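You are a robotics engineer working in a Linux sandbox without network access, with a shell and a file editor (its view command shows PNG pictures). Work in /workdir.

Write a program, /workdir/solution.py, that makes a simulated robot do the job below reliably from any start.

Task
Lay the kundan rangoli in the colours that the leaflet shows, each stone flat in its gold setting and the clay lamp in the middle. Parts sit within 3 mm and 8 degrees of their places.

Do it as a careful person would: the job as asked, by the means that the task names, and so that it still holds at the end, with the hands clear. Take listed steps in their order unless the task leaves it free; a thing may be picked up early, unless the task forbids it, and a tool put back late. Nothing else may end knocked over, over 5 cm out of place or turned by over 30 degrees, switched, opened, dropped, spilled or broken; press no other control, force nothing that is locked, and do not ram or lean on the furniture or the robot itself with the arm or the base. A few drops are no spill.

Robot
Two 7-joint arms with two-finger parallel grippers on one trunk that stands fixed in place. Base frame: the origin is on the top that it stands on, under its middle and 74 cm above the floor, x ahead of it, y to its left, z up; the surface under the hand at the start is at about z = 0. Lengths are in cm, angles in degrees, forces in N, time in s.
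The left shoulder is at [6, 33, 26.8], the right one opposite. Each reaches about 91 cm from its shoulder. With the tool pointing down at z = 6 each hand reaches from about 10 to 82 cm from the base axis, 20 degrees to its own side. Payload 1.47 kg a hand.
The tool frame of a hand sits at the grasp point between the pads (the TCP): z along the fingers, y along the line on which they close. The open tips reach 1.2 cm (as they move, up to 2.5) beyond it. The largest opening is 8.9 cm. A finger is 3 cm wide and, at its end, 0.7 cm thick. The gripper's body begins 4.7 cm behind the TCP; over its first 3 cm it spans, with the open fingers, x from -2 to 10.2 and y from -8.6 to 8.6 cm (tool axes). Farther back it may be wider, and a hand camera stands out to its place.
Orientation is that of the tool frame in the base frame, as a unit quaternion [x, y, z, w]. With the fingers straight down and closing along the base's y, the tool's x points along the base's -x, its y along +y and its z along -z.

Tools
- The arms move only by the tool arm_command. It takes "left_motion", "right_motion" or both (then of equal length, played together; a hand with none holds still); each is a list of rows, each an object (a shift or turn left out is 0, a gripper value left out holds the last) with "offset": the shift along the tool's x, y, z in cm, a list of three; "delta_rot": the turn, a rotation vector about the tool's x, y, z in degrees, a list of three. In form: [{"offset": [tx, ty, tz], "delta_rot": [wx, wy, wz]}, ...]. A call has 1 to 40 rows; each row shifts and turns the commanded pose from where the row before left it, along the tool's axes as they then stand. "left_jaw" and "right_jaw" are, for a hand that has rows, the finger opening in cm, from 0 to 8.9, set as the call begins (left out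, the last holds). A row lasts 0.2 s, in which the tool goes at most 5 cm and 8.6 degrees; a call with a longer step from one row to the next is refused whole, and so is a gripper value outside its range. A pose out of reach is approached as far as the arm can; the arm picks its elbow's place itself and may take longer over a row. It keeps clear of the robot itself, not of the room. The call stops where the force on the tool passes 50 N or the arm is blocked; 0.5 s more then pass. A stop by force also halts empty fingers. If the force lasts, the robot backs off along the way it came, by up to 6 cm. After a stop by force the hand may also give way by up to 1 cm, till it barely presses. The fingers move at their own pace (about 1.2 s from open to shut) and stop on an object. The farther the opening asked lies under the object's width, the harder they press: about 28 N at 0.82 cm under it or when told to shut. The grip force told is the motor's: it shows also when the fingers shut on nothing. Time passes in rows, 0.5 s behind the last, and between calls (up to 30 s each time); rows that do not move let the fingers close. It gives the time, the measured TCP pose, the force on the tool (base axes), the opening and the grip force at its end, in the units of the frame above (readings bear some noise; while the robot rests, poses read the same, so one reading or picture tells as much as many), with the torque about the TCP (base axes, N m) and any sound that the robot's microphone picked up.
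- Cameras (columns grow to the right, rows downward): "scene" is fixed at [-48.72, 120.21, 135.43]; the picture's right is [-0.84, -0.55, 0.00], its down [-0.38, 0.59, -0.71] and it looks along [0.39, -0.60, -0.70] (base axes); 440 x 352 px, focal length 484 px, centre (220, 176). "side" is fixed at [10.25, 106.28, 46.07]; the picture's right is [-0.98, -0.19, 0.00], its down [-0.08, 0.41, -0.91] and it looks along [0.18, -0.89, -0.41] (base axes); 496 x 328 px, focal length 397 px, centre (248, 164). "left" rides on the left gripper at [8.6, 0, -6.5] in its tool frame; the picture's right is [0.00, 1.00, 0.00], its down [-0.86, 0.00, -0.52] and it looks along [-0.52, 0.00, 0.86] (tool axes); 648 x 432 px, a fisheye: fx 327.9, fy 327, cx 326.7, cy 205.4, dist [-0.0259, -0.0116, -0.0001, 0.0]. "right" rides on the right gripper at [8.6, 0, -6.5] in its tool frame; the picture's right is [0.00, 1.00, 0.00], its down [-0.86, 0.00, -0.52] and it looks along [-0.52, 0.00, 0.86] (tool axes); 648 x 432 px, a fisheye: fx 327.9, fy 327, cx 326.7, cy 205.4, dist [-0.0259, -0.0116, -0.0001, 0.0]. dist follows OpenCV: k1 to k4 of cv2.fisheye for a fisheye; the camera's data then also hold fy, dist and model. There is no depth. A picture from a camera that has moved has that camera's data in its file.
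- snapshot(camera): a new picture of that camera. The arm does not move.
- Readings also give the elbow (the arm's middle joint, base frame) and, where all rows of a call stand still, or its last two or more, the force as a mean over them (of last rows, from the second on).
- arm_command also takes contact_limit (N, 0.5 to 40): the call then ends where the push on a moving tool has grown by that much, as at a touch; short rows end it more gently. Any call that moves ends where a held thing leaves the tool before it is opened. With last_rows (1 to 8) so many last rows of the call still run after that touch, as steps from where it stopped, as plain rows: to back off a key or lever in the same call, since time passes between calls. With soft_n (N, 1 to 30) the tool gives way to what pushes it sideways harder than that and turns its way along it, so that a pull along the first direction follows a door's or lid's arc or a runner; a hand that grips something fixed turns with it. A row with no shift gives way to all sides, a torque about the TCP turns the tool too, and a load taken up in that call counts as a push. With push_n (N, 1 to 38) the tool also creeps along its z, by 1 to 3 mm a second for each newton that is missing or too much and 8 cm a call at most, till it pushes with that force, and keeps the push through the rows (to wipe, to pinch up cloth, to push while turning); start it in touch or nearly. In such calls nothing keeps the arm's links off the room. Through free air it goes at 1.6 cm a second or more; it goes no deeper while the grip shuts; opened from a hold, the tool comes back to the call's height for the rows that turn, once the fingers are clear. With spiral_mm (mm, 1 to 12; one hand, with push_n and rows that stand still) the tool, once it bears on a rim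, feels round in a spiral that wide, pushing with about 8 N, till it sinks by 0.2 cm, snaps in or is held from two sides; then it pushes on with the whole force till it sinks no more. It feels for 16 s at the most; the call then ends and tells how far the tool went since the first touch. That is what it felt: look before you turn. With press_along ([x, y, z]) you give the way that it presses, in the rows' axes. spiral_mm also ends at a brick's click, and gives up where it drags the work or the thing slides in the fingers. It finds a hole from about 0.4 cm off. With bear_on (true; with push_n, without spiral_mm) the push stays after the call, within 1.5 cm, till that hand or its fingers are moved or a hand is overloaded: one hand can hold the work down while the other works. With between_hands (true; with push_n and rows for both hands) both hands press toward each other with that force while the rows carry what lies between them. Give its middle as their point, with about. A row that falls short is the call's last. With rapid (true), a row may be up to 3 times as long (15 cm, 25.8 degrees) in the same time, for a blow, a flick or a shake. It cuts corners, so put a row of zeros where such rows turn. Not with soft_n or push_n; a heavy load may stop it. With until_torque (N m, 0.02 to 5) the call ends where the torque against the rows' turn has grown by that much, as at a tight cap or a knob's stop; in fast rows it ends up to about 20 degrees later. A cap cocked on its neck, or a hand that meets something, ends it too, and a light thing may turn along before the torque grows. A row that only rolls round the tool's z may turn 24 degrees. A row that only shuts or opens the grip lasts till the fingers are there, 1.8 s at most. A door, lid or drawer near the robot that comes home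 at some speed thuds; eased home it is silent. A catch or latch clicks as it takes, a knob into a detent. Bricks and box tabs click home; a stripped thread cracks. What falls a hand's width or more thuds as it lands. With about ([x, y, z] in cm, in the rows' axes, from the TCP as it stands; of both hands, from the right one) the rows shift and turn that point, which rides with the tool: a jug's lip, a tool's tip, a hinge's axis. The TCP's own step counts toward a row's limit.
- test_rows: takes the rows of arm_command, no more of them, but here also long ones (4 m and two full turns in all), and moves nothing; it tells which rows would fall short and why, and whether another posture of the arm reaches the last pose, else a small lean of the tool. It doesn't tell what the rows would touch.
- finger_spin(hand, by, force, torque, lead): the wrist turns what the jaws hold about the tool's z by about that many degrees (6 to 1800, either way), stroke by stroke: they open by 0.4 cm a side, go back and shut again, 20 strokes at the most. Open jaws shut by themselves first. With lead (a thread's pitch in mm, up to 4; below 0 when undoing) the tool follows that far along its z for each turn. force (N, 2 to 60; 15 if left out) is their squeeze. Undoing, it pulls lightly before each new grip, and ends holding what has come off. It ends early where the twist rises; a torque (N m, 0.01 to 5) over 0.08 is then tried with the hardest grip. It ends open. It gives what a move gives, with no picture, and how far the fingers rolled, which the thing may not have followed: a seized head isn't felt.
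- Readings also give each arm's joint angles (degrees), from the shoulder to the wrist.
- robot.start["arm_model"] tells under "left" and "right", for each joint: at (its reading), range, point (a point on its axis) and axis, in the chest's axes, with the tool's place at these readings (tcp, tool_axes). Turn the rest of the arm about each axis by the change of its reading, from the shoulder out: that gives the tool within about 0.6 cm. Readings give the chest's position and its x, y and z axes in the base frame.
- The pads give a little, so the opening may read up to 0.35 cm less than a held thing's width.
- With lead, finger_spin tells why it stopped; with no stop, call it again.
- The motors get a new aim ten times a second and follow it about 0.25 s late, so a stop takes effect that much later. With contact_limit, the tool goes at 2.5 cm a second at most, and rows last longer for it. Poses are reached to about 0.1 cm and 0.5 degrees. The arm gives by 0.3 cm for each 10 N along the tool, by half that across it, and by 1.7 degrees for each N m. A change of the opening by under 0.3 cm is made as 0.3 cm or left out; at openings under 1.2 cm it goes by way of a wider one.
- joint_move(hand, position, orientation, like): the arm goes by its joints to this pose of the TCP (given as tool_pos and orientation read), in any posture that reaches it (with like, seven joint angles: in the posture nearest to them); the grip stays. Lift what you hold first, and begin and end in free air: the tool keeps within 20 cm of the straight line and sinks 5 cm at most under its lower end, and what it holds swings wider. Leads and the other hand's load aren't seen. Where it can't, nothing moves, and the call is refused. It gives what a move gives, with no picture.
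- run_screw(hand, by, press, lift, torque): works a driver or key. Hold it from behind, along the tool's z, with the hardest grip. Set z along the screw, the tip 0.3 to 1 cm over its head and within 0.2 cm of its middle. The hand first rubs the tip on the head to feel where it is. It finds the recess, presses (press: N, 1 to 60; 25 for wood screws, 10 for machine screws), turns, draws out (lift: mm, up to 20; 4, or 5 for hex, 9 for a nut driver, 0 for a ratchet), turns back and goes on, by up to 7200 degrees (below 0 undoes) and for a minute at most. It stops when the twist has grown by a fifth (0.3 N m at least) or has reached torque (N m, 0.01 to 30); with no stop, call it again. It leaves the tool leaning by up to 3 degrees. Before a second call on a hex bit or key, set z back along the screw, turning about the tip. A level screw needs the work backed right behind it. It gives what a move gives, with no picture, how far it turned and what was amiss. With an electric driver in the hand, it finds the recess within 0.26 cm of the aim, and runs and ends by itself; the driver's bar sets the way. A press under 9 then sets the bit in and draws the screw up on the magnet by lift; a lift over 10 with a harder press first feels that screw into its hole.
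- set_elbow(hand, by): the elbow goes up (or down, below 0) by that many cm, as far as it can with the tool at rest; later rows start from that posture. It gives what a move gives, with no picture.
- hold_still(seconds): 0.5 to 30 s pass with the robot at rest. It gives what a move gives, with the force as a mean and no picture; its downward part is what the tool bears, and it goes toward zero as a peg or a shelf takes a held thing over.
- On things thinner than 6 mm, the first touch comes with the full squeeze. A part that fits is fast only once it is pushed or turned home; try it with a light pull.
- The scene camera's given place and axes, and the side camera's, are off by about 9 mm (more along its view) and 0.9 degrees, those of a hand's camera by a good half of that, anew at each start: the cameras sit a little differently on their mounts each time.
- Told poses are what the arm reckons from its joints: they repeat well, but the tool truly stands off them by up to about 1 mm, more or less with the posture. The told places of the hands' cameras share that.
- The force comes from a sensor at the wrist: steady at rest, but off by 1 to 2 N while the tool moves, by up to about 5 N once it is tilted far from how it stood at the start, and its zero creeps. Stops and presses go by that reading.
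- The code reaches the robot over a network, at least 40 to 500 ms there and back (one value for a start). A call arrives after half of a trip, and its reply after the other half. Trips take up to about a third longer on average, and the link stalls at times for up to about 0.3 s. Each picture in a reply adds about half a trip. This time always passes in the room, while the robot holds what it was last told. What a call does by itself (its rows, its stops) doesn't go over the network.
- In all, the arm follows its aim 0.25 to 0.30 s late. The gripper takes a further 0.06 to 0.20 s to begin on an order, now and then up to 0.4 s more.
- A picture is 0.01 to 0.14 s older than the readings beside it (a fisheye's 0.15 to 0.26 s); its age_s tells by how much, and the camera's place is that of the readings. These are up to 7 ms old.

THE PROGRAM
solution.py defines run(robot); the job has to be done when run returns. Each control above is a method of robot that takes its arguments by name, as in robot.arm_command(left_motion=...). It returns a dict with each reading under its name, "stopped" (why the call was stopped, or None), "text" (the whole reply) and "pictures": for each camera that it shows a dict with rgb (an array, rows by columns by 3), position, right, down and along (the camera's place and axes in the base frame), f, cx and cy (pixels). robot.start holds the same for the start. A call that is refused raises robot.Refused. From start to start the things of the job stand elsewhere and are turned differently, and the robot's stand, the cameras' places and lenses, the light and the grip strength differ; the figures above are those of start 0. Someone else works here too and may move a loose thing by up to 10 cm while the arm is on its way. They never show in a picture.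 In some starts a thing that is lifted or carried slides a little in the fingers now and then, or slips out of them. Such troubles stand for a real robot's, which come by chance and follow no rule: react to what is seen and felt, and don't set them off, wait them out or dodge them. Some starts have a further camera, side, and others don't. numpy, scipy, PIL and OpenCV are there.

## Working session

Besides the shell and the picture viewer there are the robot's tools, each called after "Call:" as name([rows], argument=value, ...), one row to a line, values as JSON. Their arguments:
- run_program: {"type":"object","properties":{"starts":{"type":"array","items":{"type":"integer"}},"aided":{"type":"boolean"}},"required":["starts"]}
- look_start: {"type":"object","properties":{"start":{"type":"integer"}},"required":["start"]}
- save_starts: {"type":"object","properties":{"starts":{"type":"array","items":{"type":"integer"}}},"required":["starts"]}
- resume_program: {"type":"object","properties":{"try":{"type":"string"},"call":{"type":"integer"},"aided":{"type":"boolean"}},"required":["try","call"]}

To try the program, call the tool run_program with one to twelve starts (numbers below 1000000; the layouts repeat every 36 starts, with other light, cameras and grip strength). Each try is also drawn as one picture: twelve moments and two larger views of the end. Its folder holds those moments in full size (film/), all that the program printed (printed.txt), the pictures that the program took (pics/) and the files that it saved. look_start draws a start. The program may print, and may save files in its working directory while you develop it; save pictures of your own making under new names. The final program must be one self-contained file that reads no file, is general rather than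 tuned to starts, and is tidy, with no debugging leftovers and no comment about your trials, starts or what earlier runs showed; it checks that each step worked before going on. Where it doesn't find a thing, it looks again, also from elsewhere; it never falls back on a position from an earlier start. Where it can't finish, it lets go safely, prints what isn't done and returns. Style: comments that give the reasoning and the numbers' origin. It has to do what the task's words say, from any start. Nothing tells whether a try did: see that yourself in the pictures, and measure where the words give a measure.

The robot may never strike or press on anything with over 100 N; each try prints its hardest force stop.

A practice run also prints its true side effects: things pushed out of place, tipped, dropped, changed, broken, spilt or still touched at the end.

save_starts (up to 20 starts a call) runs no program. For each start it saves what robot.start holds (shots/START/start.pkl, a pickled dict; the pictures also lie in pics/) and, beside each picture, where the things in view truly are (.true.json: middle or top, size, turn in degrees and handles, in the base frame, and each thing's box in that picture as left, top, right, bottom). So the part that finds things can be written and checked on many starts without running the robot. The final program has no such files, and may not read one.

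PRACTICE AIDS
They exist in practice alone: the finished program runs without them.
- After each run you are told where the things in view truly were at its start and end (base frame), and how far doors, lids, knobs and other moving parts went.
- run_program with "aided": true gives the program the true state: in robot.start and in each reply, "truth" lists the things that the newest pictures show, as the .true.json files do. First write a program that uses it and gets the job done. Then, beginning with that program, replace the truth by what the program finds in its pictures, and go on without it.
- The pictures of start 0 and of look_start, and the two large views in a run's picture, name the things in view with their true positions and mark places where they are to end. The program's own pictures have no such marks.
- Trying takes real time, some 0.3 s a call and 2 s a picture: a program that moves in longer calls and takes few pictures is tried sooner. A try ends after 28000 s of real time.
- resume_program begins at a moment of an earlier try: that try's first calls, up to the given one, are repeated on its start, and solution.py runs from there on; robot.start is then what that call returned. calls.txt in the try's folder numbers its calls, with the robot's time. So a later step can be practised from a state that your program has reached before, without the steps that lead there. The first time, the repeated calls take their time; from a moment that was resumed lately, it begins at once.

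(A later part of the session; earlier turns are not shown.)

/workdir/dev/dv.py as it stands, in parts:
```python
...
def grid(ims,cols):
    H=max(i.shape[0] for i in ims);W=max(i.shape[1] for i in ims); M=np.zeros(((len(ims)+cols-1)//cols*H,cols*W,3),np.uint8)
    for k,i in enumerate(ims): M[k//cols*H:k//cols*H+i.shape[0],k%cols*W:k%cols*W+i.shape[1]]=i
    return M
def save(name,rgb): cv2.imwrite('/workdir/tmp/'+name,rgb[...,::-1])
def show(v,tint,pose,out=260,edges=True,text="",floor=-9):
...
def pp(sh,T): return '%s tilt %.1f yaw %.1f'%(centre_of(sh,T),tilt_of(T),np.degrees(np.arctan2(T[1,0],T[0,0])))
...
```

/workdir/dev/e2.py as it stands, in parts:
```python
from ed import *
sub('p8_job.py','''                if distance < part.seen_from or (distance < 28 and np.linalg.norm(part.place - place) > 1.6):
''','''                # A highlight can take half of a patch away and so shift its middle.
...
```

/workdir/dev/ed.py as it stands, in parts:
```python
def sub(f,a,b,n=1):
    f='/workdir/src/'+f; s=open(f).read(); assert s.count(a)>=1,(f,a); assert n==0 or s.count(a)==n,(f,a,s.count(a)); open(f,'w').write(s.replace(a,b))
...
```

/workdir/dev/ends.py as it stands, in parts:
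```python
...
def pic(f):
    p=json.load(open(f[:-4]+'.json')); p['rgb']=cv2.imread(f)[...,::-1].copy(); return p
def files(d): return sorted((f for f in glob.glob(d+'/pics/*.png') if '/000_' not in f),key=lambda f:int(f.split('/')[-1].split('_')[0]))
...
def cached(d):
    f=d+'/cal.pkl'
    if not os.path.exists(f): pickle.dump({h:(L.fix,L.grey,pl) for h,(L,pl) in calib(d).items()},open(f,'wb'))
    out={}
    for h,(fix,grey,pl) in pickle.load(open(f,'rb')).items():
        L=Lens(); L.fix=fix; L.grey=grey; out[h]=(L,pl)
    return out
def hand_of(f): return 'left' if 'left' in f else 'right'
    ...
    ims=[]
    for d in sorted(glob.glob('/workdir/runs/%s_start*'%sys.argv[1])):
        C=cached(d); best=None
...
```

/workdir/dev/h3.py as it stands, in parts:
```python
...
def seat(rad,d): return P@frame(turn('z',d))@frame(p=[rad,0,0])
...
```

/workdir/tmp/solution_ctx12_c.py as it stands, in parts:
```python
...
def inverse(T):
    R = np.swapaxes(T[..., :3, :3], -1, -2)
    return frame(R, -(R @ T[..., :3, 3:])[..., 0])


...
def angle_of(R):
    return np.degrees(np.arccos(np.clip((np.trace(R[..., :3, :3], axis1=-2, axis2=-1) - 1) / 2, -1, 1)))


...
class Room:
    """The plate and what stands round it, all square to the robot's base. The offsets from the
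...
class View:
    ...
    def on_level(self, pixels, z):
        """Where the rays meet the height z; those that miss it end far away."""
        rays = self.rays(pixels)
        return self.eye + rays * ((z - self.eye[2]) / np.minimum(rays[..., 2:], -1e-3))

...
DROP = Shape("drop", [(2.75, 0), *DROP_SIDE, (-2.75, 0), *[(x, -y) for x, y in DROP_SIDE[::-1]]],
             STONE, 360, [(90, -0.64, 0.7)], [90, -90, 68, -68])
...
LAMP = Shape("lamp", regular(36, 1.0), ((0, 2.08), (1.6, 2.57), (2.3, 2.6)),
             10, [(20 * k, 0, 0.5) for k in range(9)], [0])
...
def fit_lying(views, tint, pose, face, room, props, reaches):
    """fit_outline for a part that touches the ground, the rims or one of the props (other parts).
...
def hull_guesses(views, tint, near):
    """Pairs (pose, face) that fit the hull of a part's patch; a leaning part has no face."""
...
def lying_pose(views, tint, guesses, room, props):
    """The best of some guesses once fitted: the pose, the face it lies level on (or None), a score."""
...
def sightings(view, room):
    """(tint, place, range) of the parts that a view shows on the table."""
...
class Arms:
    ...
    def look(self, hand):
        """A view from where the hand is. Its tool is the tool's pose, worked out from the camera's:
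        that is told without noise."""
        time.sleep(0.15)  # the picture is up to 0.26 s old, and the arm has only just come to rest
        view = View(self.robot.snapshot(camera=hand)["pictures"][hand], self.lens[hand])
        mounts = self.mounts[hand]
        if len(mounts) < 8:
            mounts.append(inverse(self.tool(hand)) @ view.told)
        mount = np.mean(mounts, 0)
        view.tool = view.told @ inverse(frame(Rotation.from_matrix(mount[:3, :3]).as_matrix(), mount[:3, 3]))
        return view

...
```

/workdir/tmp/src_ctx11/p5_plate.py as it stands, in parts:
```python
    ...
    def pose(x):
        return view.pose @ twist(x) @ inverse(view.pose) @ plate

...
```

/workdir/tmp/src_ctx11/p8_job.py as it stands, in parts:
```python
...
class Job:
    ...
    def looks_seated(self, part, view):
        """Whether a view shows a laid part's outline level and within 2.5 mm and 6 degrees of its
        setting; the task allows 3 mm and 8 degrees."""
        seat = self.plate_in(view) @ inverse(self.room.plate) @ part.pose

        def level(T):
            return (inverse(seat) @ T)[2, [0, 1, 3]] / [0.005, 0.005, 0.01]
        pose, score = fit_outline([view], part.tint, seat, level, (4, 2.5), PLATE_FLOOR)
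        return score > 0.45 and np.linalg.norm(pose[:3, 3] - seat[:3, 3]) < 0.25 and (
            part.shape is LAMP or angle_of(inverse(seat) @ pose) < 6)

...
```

View /workdir/tmp/leaf.png

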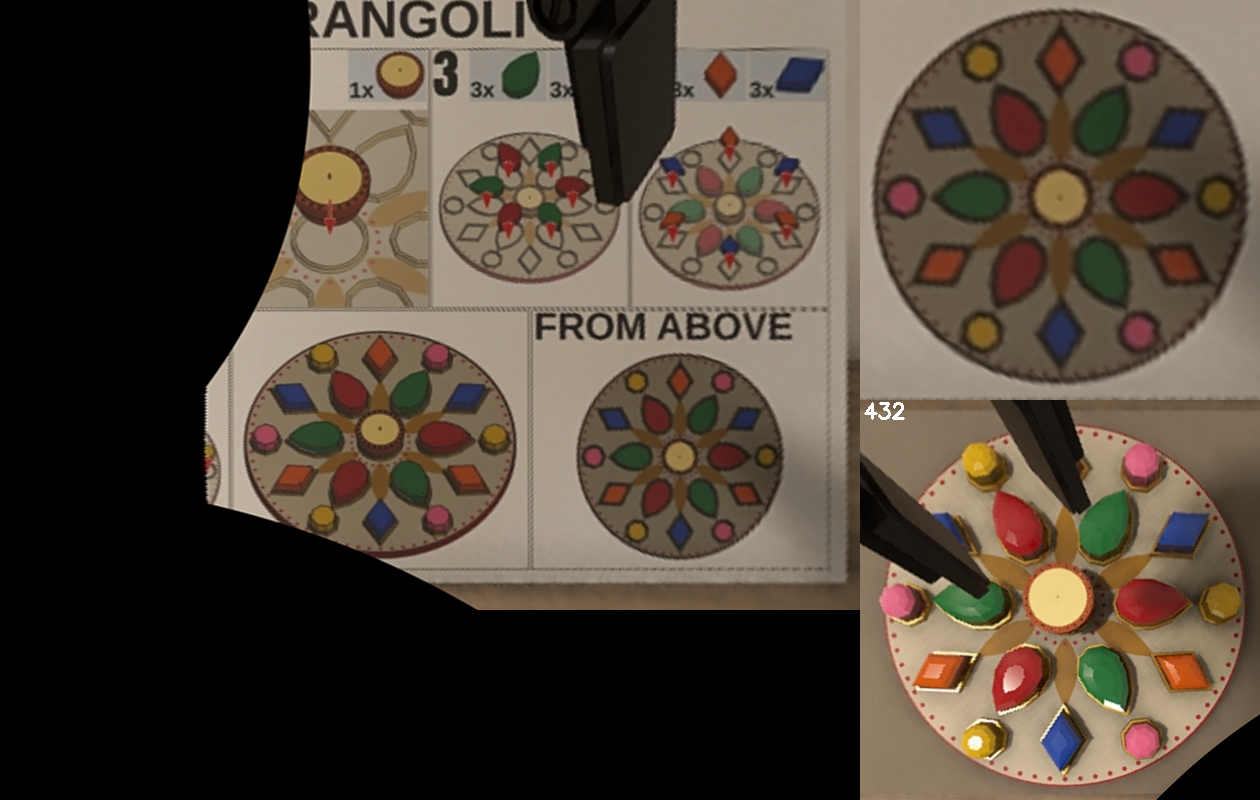

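```bash
cd /workdir/dev && python3 - <<'E'
from ed import *
sub('p8_job.py','''        """Whether a view shows a laid part's outline level and within 2.5 mm and 6 degrees of its
        setting; the task allows 3 mm and 8 degrees."""''','''        """Whether a view shows a laid part's outline level and within 2 mm and 4.5 degrees of its
        setting. That leaves the view's own error within the task's 3 mm and 8 degrees."""''')
sub('p8_job.py','''np.linalg.norm(pose[:3, 3] - seat[:3, 3]) < 0.25 and (
            part.shape is LAMP or angle_of(inverse(seat) @ pose) < 6)''','''np.linalg.norm(pose[:3, 3] - seat[:3, 3]) < 0.2 and (
            part.shape is LAMP or angle_of(inverse(seat) @ pose) < 4.5)''')
E
cd ..; cat src/p3_view.py; sed -n '30,/^def on_leaflet/p' src/p5_plate.py
```

```text
# ---------------------------------------------------------------------------------------------
# Pictures. Only the hand cameras are used: they come close, and they can be calibrated.
# ---------------------------------------------------------------------------------------------
class Lens:
    """How a hand camera differs from what is told of it."""

    def __init__(self):
        self.fix = np.zeros(10)  # mount shift (cm) and turn (degrees); focal share, cx, cy, k1
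        self.grey = np.ones(3)   # the mat's colour, which is taken as neutral


class View:
    def __init__(self, picture, lens):
        self.picture, self.lens = picture, lens
        axes = np.array([picture["right"], picture["down"], picture["along"]]).T
        self.told = frame(Rotation.from_matrix(axes).as_matrix(), picture["position"])
        self.size = np.array(picture["rgb"].shape[1::-1])
        self.correct(lens.fix)

    def correct(self, fix, nudge=np.eye(4)):
        self.pose = self.told @ twist(fix) @ nudge
        self.eye = self.pose[:3, 3]
        self.focal = np.array([self.picture["f"], self.picture["fy"]]) * (1 + fix[6])
        self.centre = np.array([self.picture["cx"], self.picture["cy"]]) + fix[7:9]
        self.bend = [*self.picture["dist"][:0:-1], self.picture["dist"][0] + fix[9], 1]

    @cached_property
    def colours(self):
        """Balanced on the mat. A clipped channel is raised to the brightest one's level, or else
        the balance would turn overexposed yellow into green and pink into violet."""
        colours = (self.picture["rgb"] / self.lens.grey).astype(np.float32)
        return np.where(self.picture["rgb"] > 248, colours.max(-1, keepdims=True), colours)

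    def project(self, P):
        q = (P - self.eye) @ self.pose[:3, :3]
        r = np.hypot(q[..., 0], q[..., 1]) + 1e-12
        angle = np.minimum(np.arctan2(r, q[..., 2]), 1.4)
        return q[..., :2] * (angle * np.polyval(self.bend, angle ** 2) / r)[..., None] * self.focal + self.centre

    def rays(self, pixels):
        xy = (pixels - self.centre) / self.focal
        r = angle = np.linalg.norm(xy, axis=-1, keepdims=True) + 1e-12
        for _ in range(8):
            angle = r / np.polyval(self.bend, angle ** 2)
        return np.concatenate([np.sin(angle) * xy / r, np.cos(angle)], -1) @ self.pose[:3, :3].T

    def on_level(self, pixels, z):
        """Where the rays meet the height z; those that miss it end far away."""
        rays = self.rays(pixels)
        return self.eye + rays * ((z - self.eye[2]) / np.minimum(rays[..., 2:], -1e-3))

    def holds(self, pixels, margin=4):
        """The fisheye's circle of 320 px cuts off the picture's corners."""
        return ((pixels > margin).all(-1) & (pixels < self.size - 1 - margin).all(-1)
                & (np.linalg.norm(pixels - self.centre, axis=-1) < 320 - margin))

    def sample(self, pixels):
        """Colours at a grid (rows, columns, 2) of pixel positions."""
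        return cv2.remap(self.colours, pixels.astype(np.float32), None, cv2.INTER_LINEAR)


# Hue range (degrees) of each part once the mat is made grey, and about half of its saturation.
# The wooden top has a hue of 33 and a saturation under 0.23.
TINTS = {"pink": (-62, -19, 0.22), "red": (-19, 7, 0.33), "orange": (7, 33, 0.42),
         "yellow": (45, 64, 0.42), "green": (105, 185, 0.24), "blue": (205, 255, 0.30),
         "clay": (2, 33, 0.36), "wax": (42, 75, 0.18)}


def hue_and_saturation(colours):
    # The 6 grey levels added keep the grain of dark places from passing for colour.
    hsv = cv2.cvtColor(colours + np.float32(6), cv2.COLOR_RGB2HSV)
    return (hsv[..., 0] + 90) % 360 - 90, hsv[..., 1]


def glare(colours):
    """Where a facet mirrors the light, or a pale thing is overexposed."""
    return colours.min(-1) > 170


def likeness(colours, tint):
    """From 0 to 1, how well each pixel has the tint; 0.5 is the border."""
    hue, saturation = hue_and_saturation(colours)
    if tint == "blue":
        saturation = saturation * (colours.min(-1) < 140)  # a highlight's fringe turns blue in the balance
    low, high, least = TINTS[tint]
    within = 0.5 + np.minimum(hue - low, high - hue) / 8
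    alike = np.clip(np.minimum(within, 0.5 + 1.4 * (saturation / least - 1)), 0, 1)
    return np.maximum(alike, glare(colours)) if tint == "wax" else alike


def patches(colours, tint):
    """Which pixels may belong to a part. The lamp's clay blurs into the paler wax that fills it;
    overexposed wax has no tint left, and is told by the clay around it."""
    found = likeness(colours, tint) > 0.5
    if tint == "clay":
        count, labels = cv2.connectedComponents(glare(colours).astype(np.uint8))
        around = cv2.dilate(labels.astype(np.uint16), np.ones((9, 9)))[labels == 0]
        rimmed = np.bincount(around, found[labels == 0] - 0.3, count) > 0  # 30 % clay within 4 px
        hue, saturation = hue_and_saturation(colours)
        found |= (hue > 30) & (hue < 75) & (saturation > np.interp(hue, [30, 47], [0.36, 0.2]))
        found |= rimmed[labels] & (labels > 0)
    return found


def solve(residuals, x, rounds=5, soft=None):
    """Gauss-Newton. residuals(x) gives (measurements, priors), both in standard deviations; with
    soft, measurements count less and less beyond that many."""
    x = np.array(x, float)
    for _ in range(rounds):
        measured, priors = residuals(x)
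        r = np.concatenate([measured, priors])
        J = np.stack([(np.concatenate(residuals(x + d)) - r) / 1e-4 for d in 1e-4 * np.eye(len(x))], 1)
        weight = np.ones(len(r))
        if soft:
            weight[:len(measured)] = 1 / (1 + (measured / soft) ** 2)
        x -= np.linalg.solve(J.T * weight @ J + 1e-6 * np.eye(len(x)), J.T * weight @ r)
    return x
    # A dot is under 8 mm wide, red rather than gold, wholly in the picture, and not in the dark.
    small = (boxes[:, 2:4].max(1) < 0.8 * scale) & (boxes[:, 4] > 3)
    keep = small & (mean(g - b) < 0.6 * mean(r - g) + 0.1) & (mean(view.holds(pixels, 8)) > 0.999) & (mean(r) > 3.7)
    return np.stack([mean(grid[..., 0]), mean(grid[..., 1]), np.zeros(count)], 1)[keep]


def most_voted(points, cell):
    """The place (x, y) where the most points lie, and how densely."""
    edges = [np.arange(low - 2 * cell, high + 3 * cell, cell) for low, high in zip(points.min(0), points.max(0))]
    votes = cv2.GaussianBlur(np.histogram2d(points[:, 0], points[:, 1], edges[:2])[0], (0, 0), 1.2)
    i, j = np.unravel_index(votes.argmax(), votes.shape)
    return np.array([edges[0][i], edges[1][j]]) + cell / 2, votes.max()


def find_plate(view):
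    """The plate's rough pose from a view that shows most of it, else None."""
    ahead = frame(p=view.on_level(view.centre, PLATE_TOP))
    spots = carry(ahead, red_dots(view, ahead, 36))[:, :2]
    if len(spots) < 30:
        return None
    # An uncalibrated camera may be 2 cm off along its view, which scales the ring of dots.
    (middle, _), radius = max(((most_voted((spots[:, None] + regular(240, r)).reshape(-1, 2), 0.2), r)
                               for r in np.arange(12.8, 15.3, 0.15)), key=lambda entry: entry[0][1])
    spokes = (spots - middle) @ [1, 1j]
    spokes = spokes[np.abs(np.abs(spokes) - radius) < 0.4]
    if len(spokes) < 30:
        return None
    # The painted petals point at the diamonds' settings. The dots, 5 degrees apart, refine that.
    ring = np.array([np.pad(regular(120, r), ((0, 0), (0, 1))) for r in (5.0, 5.5, 6.0)])
    saturation = hue_and_saturation(view.sample(view.project(ring + [*middle, PLATE_TOP])))[1].mean(0)
    petals = np.angle(saturation @ np.exp(6j * np.radians(3 * np.arange(120))), deg=True) / 6
    fine = np.angle((np.exp(72j * np.angle(spokes))).sum(), deg=True) / 72
    place = view.eye + ([*middle, PLATE_TOP] - view.eye) * DOT_RING / radius
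    return frame(turn("z", petals + wrap(fine - petals, 5)), place)


def matched_dots(view, plate, search):
    """The plate's dots that a view shows and their pixels; the plate may be off by search (cm)."""
    spots = red_dots(view, plate, PLATE_RADIUS + search)
    shifts = (spots[:, None] - DOTS).reshape(-1, 3)
    shifts = shifts[np.linalg.norm(shifts, axis=1) < search]
    if len(shifts) == 0:
        return DOTS[:0], np.zeros((0, 2))
    distances = np.linalg.norm(spots[:, None, :2] - most_voted(shifts, 0.08)[0] - DOTS[:, :2], axis=-1)
    near = distances.min(0) < 0.35
    return DOTS[near], view.project(carry(plate, spots[distances.argmin(0)[near]]))


DOT_NOISE = 0.25  # px


def plate_in_view(view, plate, search=0.6):
    """The plate's pose as this one view has it, or None if too few dots fit."""
    dots, pixels = matched_dots(view, plate, search)
    if len(dots) < 10:
        return None

    def pose(x):
        return view.pose @ twist(x) @ inverse(view.pose) @ plate

    def residuals(x):
        return (view.project(carry(pose(x), dots)) - pixels).ravel() / DOT_NOISE, x / ([search / 3] * 3 + [0.15] * 3)
    x = solve(residuals, solve(residuals, np.zeros(6), 2), 4, soft=2)
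    return pose(x) if (np.abs(residuals(x)[0]).reshape(-1, 2).max(1) < 4).sum() >= 10 else None


def calibrate(views, plate):
    """Fits the views' lens and the plate's pose to the dots; returns that pose, or None.

    plate is its pose in the first view. The views have to differ much in their turn: that tells
    the mount's errors from the plate's."""
    lens = views[0].lens
    # How far the mount and the lens may be off, and the arm from its told pose, by the robot's data.
    lens_spread = np.array([0.7] * 3 + [0.6] * 3 + [0.01, 3, 3, 0.01])
    arm_spread = np.tile([0.05] * 3 + [0.08] * 3, len(views))
    x = np.zeros(14 + 6 * len(views))

    def arrange(x):
        for view, nudge in zip(views, x[14:].reshape(-1, 6)):
            view.correct(x[4:14], twist(nudge))
        return shifted(plate @ frame(turn("z", x[3])), x[:3])

    def residuals(x):
        pose = arrange(x)
        misses = [view.project(carry(pose, dots)) - pixels for view, (dots, pixels) in zip(views, matches)]
        return np.vstack(misses).ravel() / DOT_NOISE, np.concatenate(
            [[(pose[2, 3] - PLATE_TOP) / 0.02], x[4:14] / lens_spread, x[14:] / arm_spread])
    for used, search, soft in ((views[:1], 0.6, None), (views, 2.5, 12), (views, 2.5, 4), (views, 0.6, 2)):
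        x[14:] = 0
        pose = arrange(x)
        matches = [matched_dots(view, pose, search) for view in used]
        x = solve(residuals, x, 4, soft)
    misses = np.abs(residuals(x)[0])
    if len(misses) < 300 or np.median(misses) > 2:
        return None
    lens.fix, x[14:] = x[4:14], 0
    return arrange(x)


def mat_colour(view, plate):
    """The colour of the mat beside the plate, scaled to a mean of 1."""
    P = plate[:3, 3] * [1, 1, 0] + [[(x, y, MAT_TOP) for x in range(-12, 13)] for y in (-24, -21, -18, 18, 21, 24)]
    pixels = view.project(P)
    colours = (view.sample(pixels) * view.lens.grey)[view.holds(pixels)]
    colours = colours[colours.mean(1) > np.median(colours.mean(1)) / 2]
    return np.median(colours / colours.mean(1, keepdims=True), 0)


def wood_edge(views, axis, expected, span, z, wood_side):
    """Where the wooden top is cut off along an axis, within 8 cm of where that is expected.
    wood_side is 1 if the wood lies beyond the edge, else -1. Returns None if no edge shows."""
    offsets = np.arange(-9, 9, 0.1)
    across, along = np.meshgrid(expected + offsets, np.linspace(*span, 30))
    P = np.stack([*((across, along) if axis == 0 else (along, across)), np.full_like(across, z)], -1)
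    evidence = np.zeros(len(offsets))
    for view in views:
        pixels = view.project(P)
        colours = view.sample(pixels) + 6
        warmth = np.clip(np.log(colours[..., 0] / colours[..., 2]), -0.05, 0.2)
        step = cv2.filter2D(warmth, -1, wood_side * np.sign(np.arange(-8, 9.0))[None] / 8)
        good = view.holds(pixels) & (colours.mean(-1) > 40) & (np.linalg.norm(P - view.eye, axis=-1) < 70)
        evidence += (step * cv2.erode(good.astype(np.uint8), np.ones((1, 17)))).sum(0)
    return expected + offsets[evidence.argmax()] if evidence.max() > 0.6 else None


def measure_room(views, room):
    """Moves the mat's edges and the walls to where the views show them, and tells whether all of
    the mat's edges show. Where no wall shows, the arms keep out all the same."""
    x0, x1, y0, y1 = room.mat
    edges = []
    for k, (expected, span) in enumerate(zip(room.mat, [(y0, y1)] * 2 + [(x0, x1)] * 2)):
        # Only from over the mat is its edge seen without its side.
        over = [view for view in views if (view.eye[k // 2] - expected) * (-1) ** k > 0]
        edges.append(wood_edge(over, k // 2, expected, span, MAT_TOP, -(-1) ** k))
    right = wood_edge(views, 1, room.right_wall, (x0, room.front_wall), 0, 1)
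    front = wood_edge(views, 0, room.front_wall, (room.right_wall, y0 - 8), 0, -1)  # clear of the leaflet
    *room.mat, room.right_wall, room.front_wall = (
        old if new is None else new
        for old, new in zip([*room.mat, room.right_wall, room.front_wall], [*edges, right, front]))
    return None not in edges


# The leaflet's picture FROM ABOVE: its middle (to the right, up the sheet) and its radius.
PLAN_AT, PLAN_RADIUS = (12.5, 7.07), 5.15


def on_leaflet(foot, xy):
```

View /workdir/runs/042_start449/film.png

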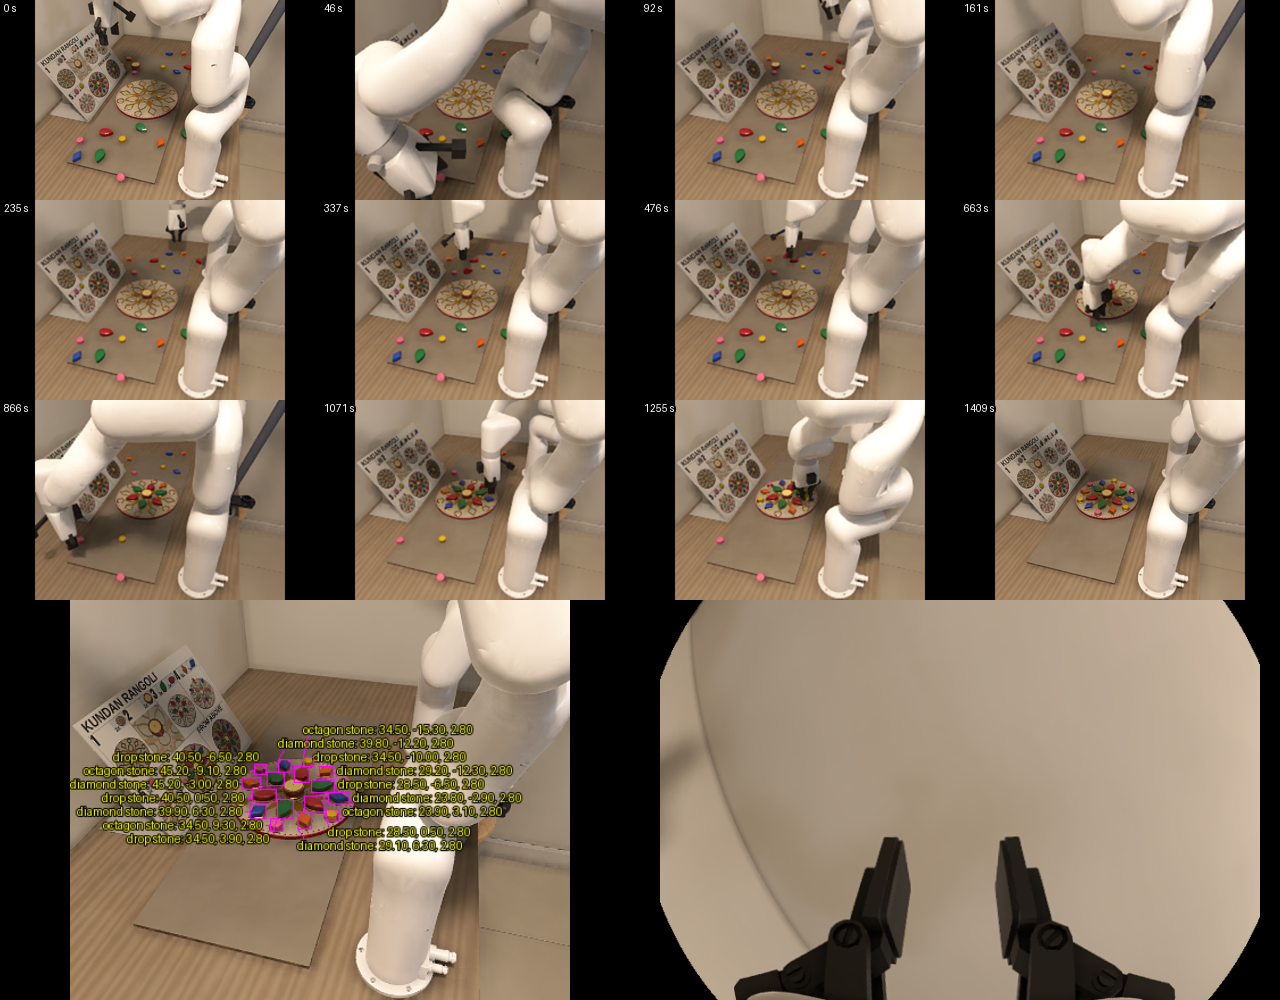

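```bash
cd /workdir/dev && cat > seq.py <<'E'
from ends import *
d=glob.glob('/workdir/runs/%s'%sys.argv[1])[0]; a,b=map(float,sys.argv[2:4])
calls=[l.split() for l in open(d+'/calls.txt')]; snaps=[c for c in calls if c[3]=='snapshot']
ims=[]
for c,f in zip(snaps,files(d)):
    if a<=float(c[1])<=b:
        p=pic(f); im=cv2.resize(p['rgb'][20:380,144:504],(200,200),interpolation=cv2.INTER_AREA); im=(255*(im/255.)**.8).astype(np.uint8)
        cv2.putText(im,'%s %ss z%.0f'%(c[0],c[1][:-2],p['position'][2]),(3,14),0,.45,(255,255,255),1); ims.append(im)
print(len(ims)); save('seq.png',grid(ims[:64],8))
E
mv seq.py seqv.py; python3 seqv.py 042_start449 150 560
```

```text
64
```

View /workdir/tmp/seq.png

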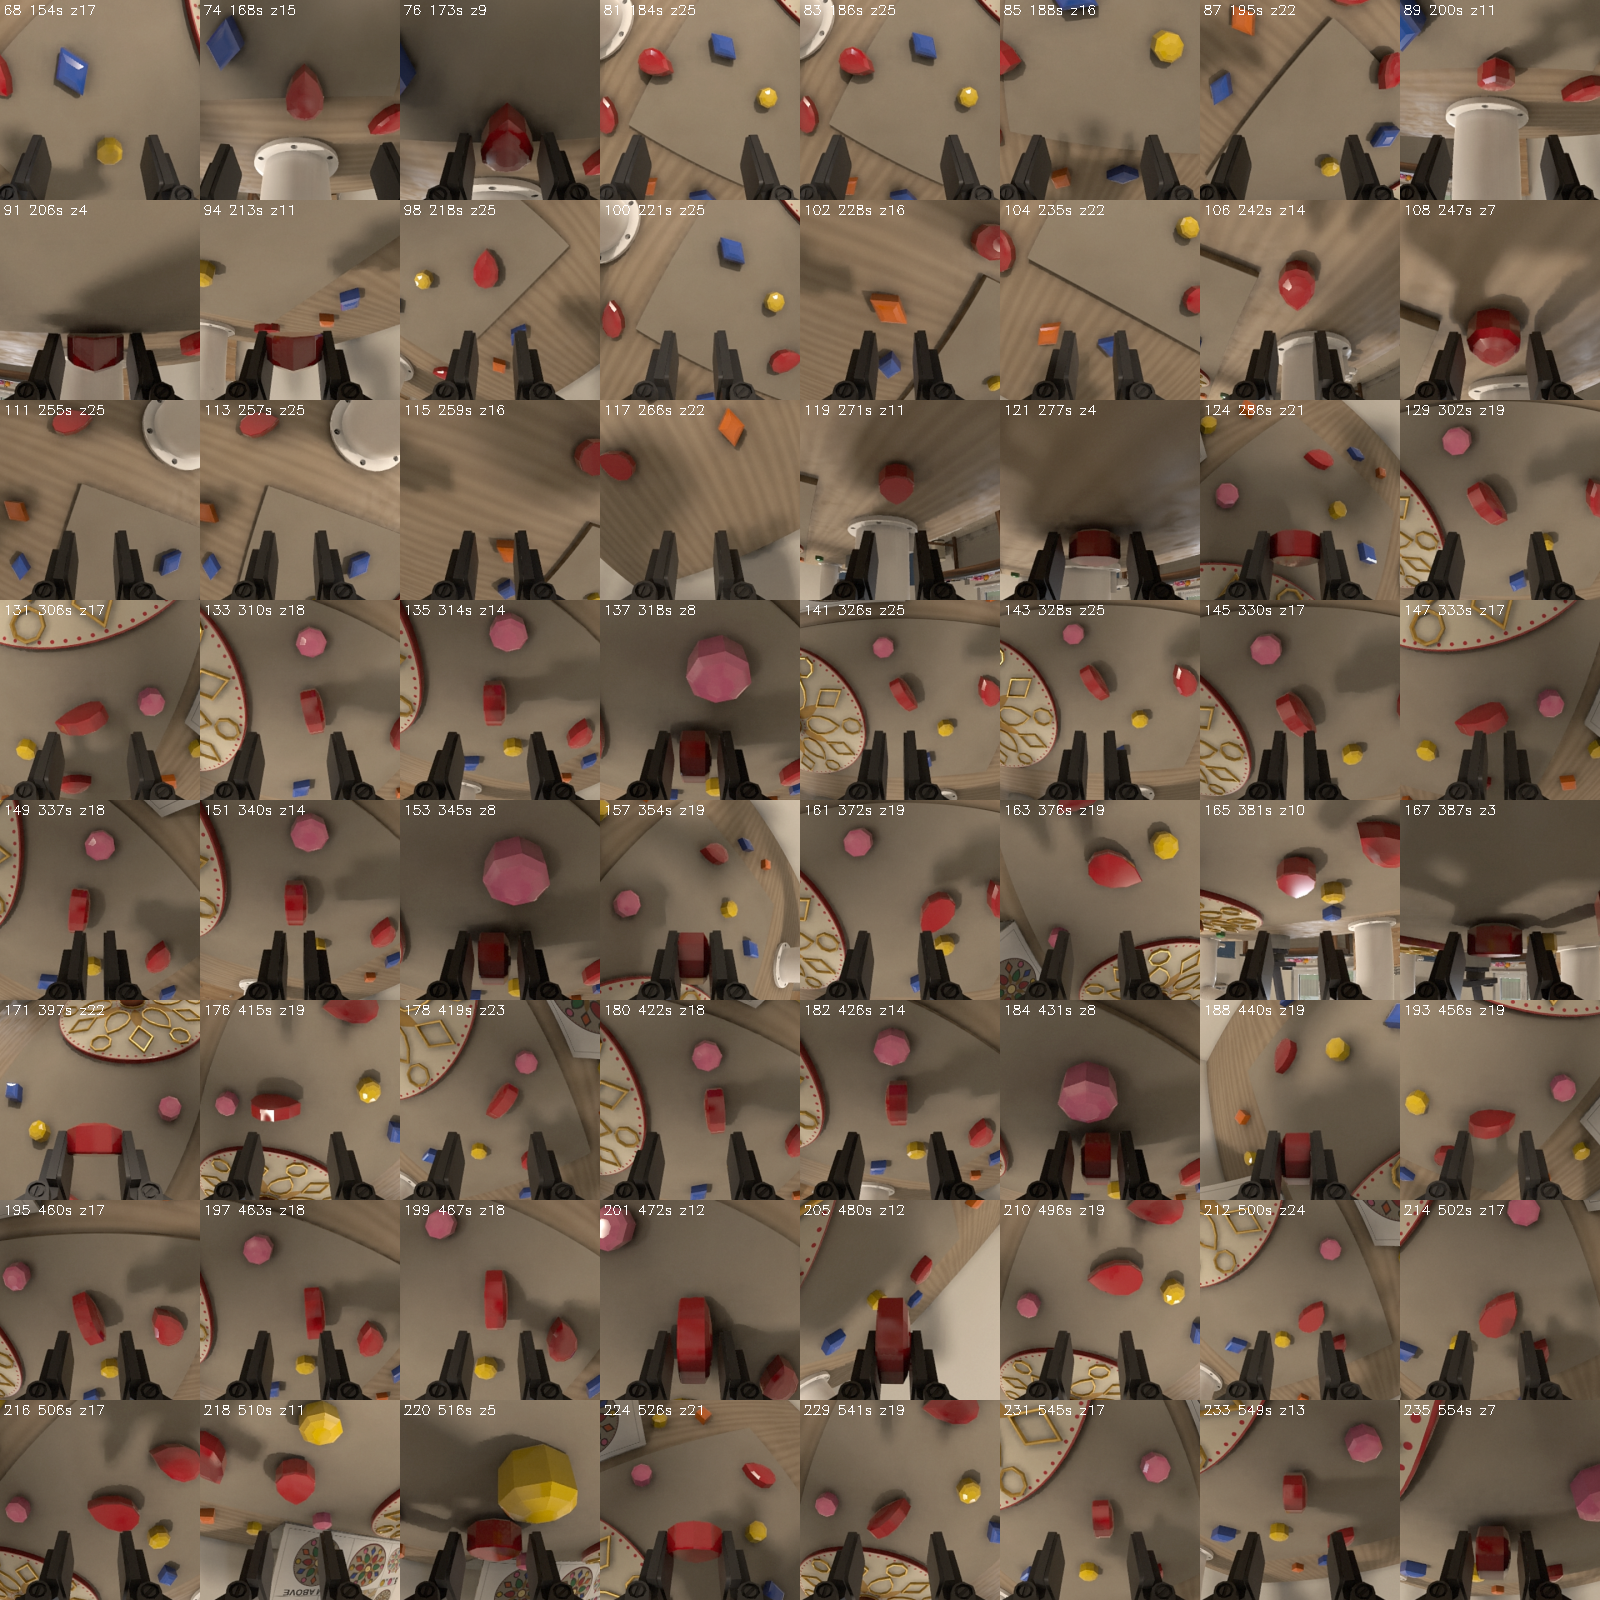

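```bash
cd /workdir/dev && cat > crown.py <<'E'
from ends import *
def load(name):
    d=glob.glob('/workdir/runs/%s'%name)[0]; C=cached(d)
    calls=[l.split() for l in open(d+'/calls.txt')]; snaps=[int(c[0]) for c in calls if c[3]=='snapshot']
    F=dict(zip(snaps,files(d)))
    def view(n): return View(pic(F[n]),C[hand_of(F[n])][0])
    return view,Room(C['right'][1])
if __name__=='__main__':
    view,room=load('042_start449'); ims=[]
    for ns in ([129,131,133],[145,147,149],[176,178,180],[193,195,197],[229,231,233]):
        V=[view(n) for n in ns]
        S=[p for t,p,_ in sightings(V[0],room) if t=='red']; near=min(S,key=lambda p:np.linalg.norm(p-[38,-26,2]))
        for k in (2,3):
            out=[]
            for pose,face in hull_guesses(V[:k],'red',near):
                pose,sc=fit_lying(V[:k],'red',pose,face,room,[],(7,4,2.5)); out.append((sc,face,pose))
            out.sort(key=lambda e:-e[0]); print(ns[:k],'; '.join('%.2f f%s z%s'%(s,f,p[:3,2].round(1)) for s,f,p in out[:4]))
        pose,face,sc=lying_pose(V,'red',hull_guesses(V,'red',near),room,[]); print('  ->',face,pp(DROP,pose),pose[:3,2])
        ims+=[show(v,'red',pose,text=str(n)) for n,v in zip(ns,V)]
    save('crown.png',grid(ims,6))
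E
python3 crown.py
```

```text
[129, 131] 0.82 fNone z[ 0.5 -0.8 -0. ]; 0.78 f2 z[ 0.5 -0.8 -0. ]; 0.76 f3 z[-0.5  0.8 -0. ]; 0.76 fNone z[-0.5  0.8 -0. ]
[129, 131, 133] 0.78 fNone z[ 0.5 -0.8 -0. ]; 0.73 f2 z[ 0.5 -0.8 -0. ]; 0.62 f3 z[-0.5  0.8 -0. ]; 0.62 fNone z[-0.5  0.8 -0. ]
  -> 2 [ 40.61 -24.17   2.63] tilt 90.3 yaw -148.1 [ 0.53 -0.85 -0.01]
[145, 147] 0.73 fNone z[ 0.5 -0.9 -0. ]; 0.72 f2 z[ 0.5 -0.9 -0. ]; 0.70 fNone z[-0.5  0.9 -0. ]; 0.68 f3 z[-0.5  0.9 -0. ]
[145, 147, 149] 0.72 fNone z[ 0.5 -0.9 -0. ]; 0.69 f2 z[ 0.5 -0.9 -0. ]; 0.56 fNone z[-0.5  0.9  0. ]; 0.55 f3 z[-0.5  0.9  0. ]
  -> 2 [ 40.57 -24.02   2.59] tilt 90.3 yaw -149.4 [ 0.51 -0.86 -0.  ]
[176, 178] 0.86 fNone z[-0.4  0.9 -0. ]; 0.79 f3 z[-0.4  0.9 -0. ]; 0.79 fNone z[ 0.4 -0.9 -0. ]; 0.79 f2 z[ 0.4 -0.9 -0. ]
[176, 178, 180] 0.79 fNone z[-0.4  0.9 -0. ]; 0.76 f3 z[-0.4  0.9 -0. ]; 0.69 fNone z[ 0.4 -0.9  0. ]; 0.67 f2 z[ 0.4 -0.9  0. ]
  -> 3 [ 42.   -24.08   2.59] tilt 90.3 yaw -154.0 [-0.44  0.9  -0.  ]
[193, 195] 0.82 fNone z[ 0.4 -0.9 -0. ]; 0.75 f5 z[ 0.4 -0.9 -0. ]; 0.71 f4 z[-0.4  0.9 -0. ]; 0.71 fNone z[-0.4  0.9 -0. ]
[193, 195, 197] 0.78 fNone z[ 0.4 -0.9 -0. ]; 0.74 f5 z[ 0.4 -0.9 -0. ]; 0.62 fNone z[-0.4  0.9  0. ]; 0.61 f4 z[-0.4  0.9  0. ]
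  -> 5 [ 42.79 -28.57   2.54] tilt 90.3 yaw 23.9 [ 0.4  -0.92 -0.01]
[229, 231] 0.70 f4 z[ 0.9 -0.4 -0. ]; 0.67 fNone z[ 0.9 -0.5 -0. ]; 0.62 f5 z[-0.9  0.4  0. ]; 0.62 fNone z[-0.9  0.5  0. ]
[229, 231, 233] 0.64 fNone z[ 0.9 -0.5 -0. ]; 0.60 f4 z[ 0.9 -0.4 -0. ]; 0.58 f5 z[-0.9  0.4  0. ]; 0.55 fNone z[-0.9  0.5  0. ]
  -> 4 [ 40.25 -23.85   2.38] tilt 90.1 yaw -116.8 [ 0.89 -0.45 -0.  ]
```

View /workdir/tmp/crown.png

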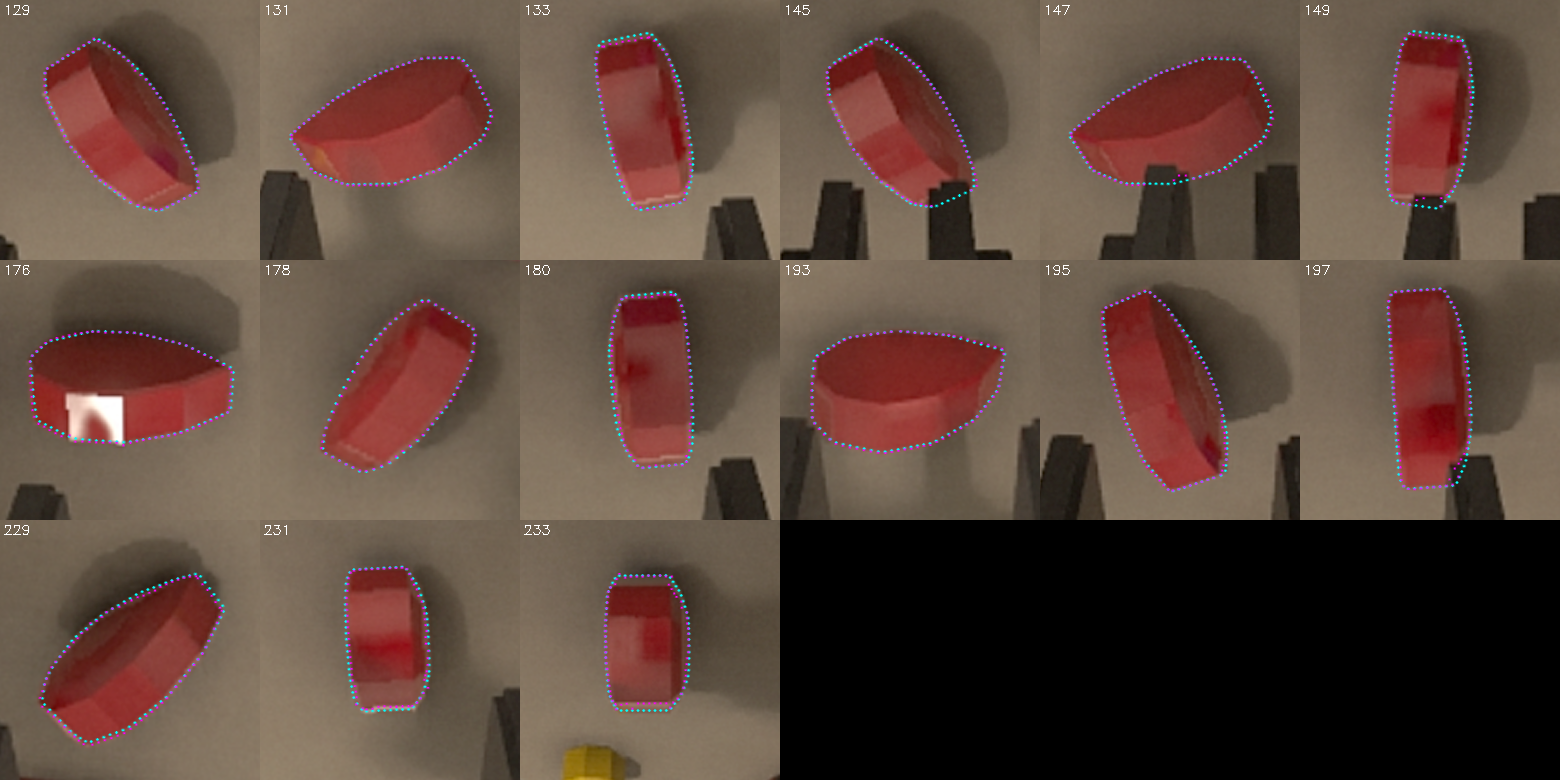

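```bash
cd /workdir/dev && sed -n '150,166p;184,218p' ../runs/042_start449/calls.txt | awk '{printf "%s %s %s; ",$1,$2,substr($4,1,3)}'; echo; cat > crown2.py <<'E'
from crown import *
view,room=load('042_start449'); ims=[]
for ns in ([115,117],[161,163],[210,212],[214,216]):
    V=[view(n) for n in ns]
    S=[p for t,p,_ in sightings(V[0],room) if t=='red']; near=min(S,key=lambda p:np.linalg.norm(p-([38,-26,2] if ns[0]>120 else V[0].on_level(V[0].centre,1))))
    out=[]
    for pose,face in hull_guesses(V,'red',near):
        pose,sc=fit_lying(V,'red',pose,face,room,[],(7,4,2.5)); out.append((sc,face,pose))
    out.sort(key=lambda e:-e[0]); print(ns,'; '.join('%.2f f%s z%s'%(s,f,p[:3,2].round(1)) for s,f,p in out[:5]))
    pose,face,sc=lying_pose(V,'red',hull_guesses(V,'red',near),room,[]); print('  ->',face,pp(DROP,pose),pose[:3,2])
    ims+=[show(v,'red',pose,text=str(n)) for n,v in zip(ns,V)]
for n in (153,157,161,184,188,193,201,205,210):
    v=view(n); R=v.told[:3,:3]@np.array([[0,1,0],[-.86,0,-.52],[-.52,0,.86]]); print(n,'tool x',R[:,0],'y',R[:,1],'z',R[:,2],v.eye)
for n in (153,157,201,205): ims.append(cv2.resize(view(n).picture['rgb'][150:410,194:454],(260,260)))
save('crown.png',grid(ims,6))
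E
python3 crown2.py
```

```text
150 340.3 joi; 151 340.7 sna; 152 345.2 arm; 153 345.6 sna; 154 349.8 arm; 155 352.1 joi; 156 354.3 joi; 157 354.7 sna; 158 363.0 arm; 159 368.4 arm; 160 372.1 joi; 161 372.5 sna; 162 375.6 joi; 163 376.0 sna; 164 381.5 joi; 165 381.9 sna; 166 386.8 arm; 184 431.2 sna; 185 435.3 arm; 186 438.1 joi; 187 440.5 joi; 188 440.9 sna; 189 449.2 arm; 190 453.4 arm; 191 454.9 joi; 192 456.4 joi; 193 456.8 sna; 194 460.3 joi; 195 460.7 sna; 196 462.9 joi; 197 463.3 sna; 198 466.7 joi; 199 467.2 sna; 200 471.7 arm; 201 472.1 sna; 202 476.3 arm; 203 478.3 joi; 204 479.9 joi; 205 480.4 sna; 206 488.5 arm; 207 493.0 arm; 208 494.5 joi; 209 496.0 joi; 210 496.6 sna; 211 500.1 joi; 212 500.5 sna; 213 502.1 joi; 214 502.6 sna; 215 505.7 joi; 216 506.1 sna; 217 510.4 joi; 218 510.9 sna; 
[115, 117] 0.84 f1 z[ 0.  0. -1.]; 0.83 fNone z[ 0.  0. -1.]; 0.55 fNone z[-0.4 -0.3 -0.9]; 0.45 fNone z[0.2 0.3 0.9]; 0.45 fNone z[-0.   0.1  1. ]
  -> 1 [ 11.32 -48.21   1.01] tilt 180.0 yaw 119.6 [ 0.  0. -1.]
[161, 163] 0.81 fNone z[-0. -0. -1.]; 0.79 f1 z[ 0. -0. -1.]; 0.70 fNone z[-0.  -0.1 -1. ]; 0.59 fNone z[0.  0.2 1. ]; 0.54 fNone z[0.  0.1 1. ]
  -> 1 [ 39.05 -29.05   1.9 ] tilt 180.0 yaw 153.0 [ 0. -0. -1.]
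[210, 212] 0.94 fNone z[ 0. -0. -1.]; 0.93 f1 z[ 0. -0. -1.]; 0.66 fNone z[-0.1  0.1 -1. ]; 0.47 fNone z[-0.   0.1  1. ]; 0.33 f5 z[-0.3  0.9 -0. ]
  -> 1 [ 40.49 -29.1    1.93] tilt 180.0 yaw 29.5 [ 0. -0. -1.]
[214, 216] 0.92 fNone z[-0. -0. -1.]; 0.92 fNone z[-0. -0. -1.]; 0.90 f1 z[-0. -0. -1.]; 0.43 fNone z[0. 0. 1.]; 0.43 fNone z[0. 0. 1.]
  -> 1 [ 40.51 -29.1    1.93] tilt 179.9 yaw 29.6 [-0. -0. -1.]
153 tool x [ 0.83  0.49 -0.28] y [ 0.51 -0.86 -0.01] z [-0.25 -0.14 -0.96] [ 51.08 -18.32   7.96]
157 tool x [ 0.77 -0.39  0.52] y [-0.64 -0.37  0.67] z [-0.07 -0.85 -0.53] [ 50.37 -14.66  19.75]
161 tool x [ 1. -0.  0.] y [-0. -1.  0.] z [ 0. -0. -1.] [ 50.55 -25.22  18.9 ]
184 tool x [ 0.87  0.43 -0.28] y [ 0.44 -0.9   0.01] z [-0.25 -0.13 -0.97] [ 52.94 -19.07   8.06]
188 tool x [-0.76 -0.45  0.48] y [-0.64  0.37 -0.67] z [ 0.12 -0.82 -0.57] [ 30.34 -17.68  19.05]
193 tool x [-0.5   0.87 -0.  ] y [0.87 0.5  0.  ] z [ 0. -0. -1.] [ 37.35 -17.36  18.78]
201 tool x [0.91 0.4  0.14] y [ 0.4  -0.91 -0.01] z [ 0.13  0.06 -1.  ] [ 48.93 -26.35  11.9 ]
205 tool x [ 0.75  0.51 -0.44] y [ 0.64 -0.38  0.67] z [ 0.17 -0.78 -0.61] [41.58 -8.66 11.82]
210 tool x [ 0.5  -0.87  0.  ] y [-0.87 -0.5  -0.  ] z [ 0.  0. -1.] [ 45.2  -34.54  19.02]
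```

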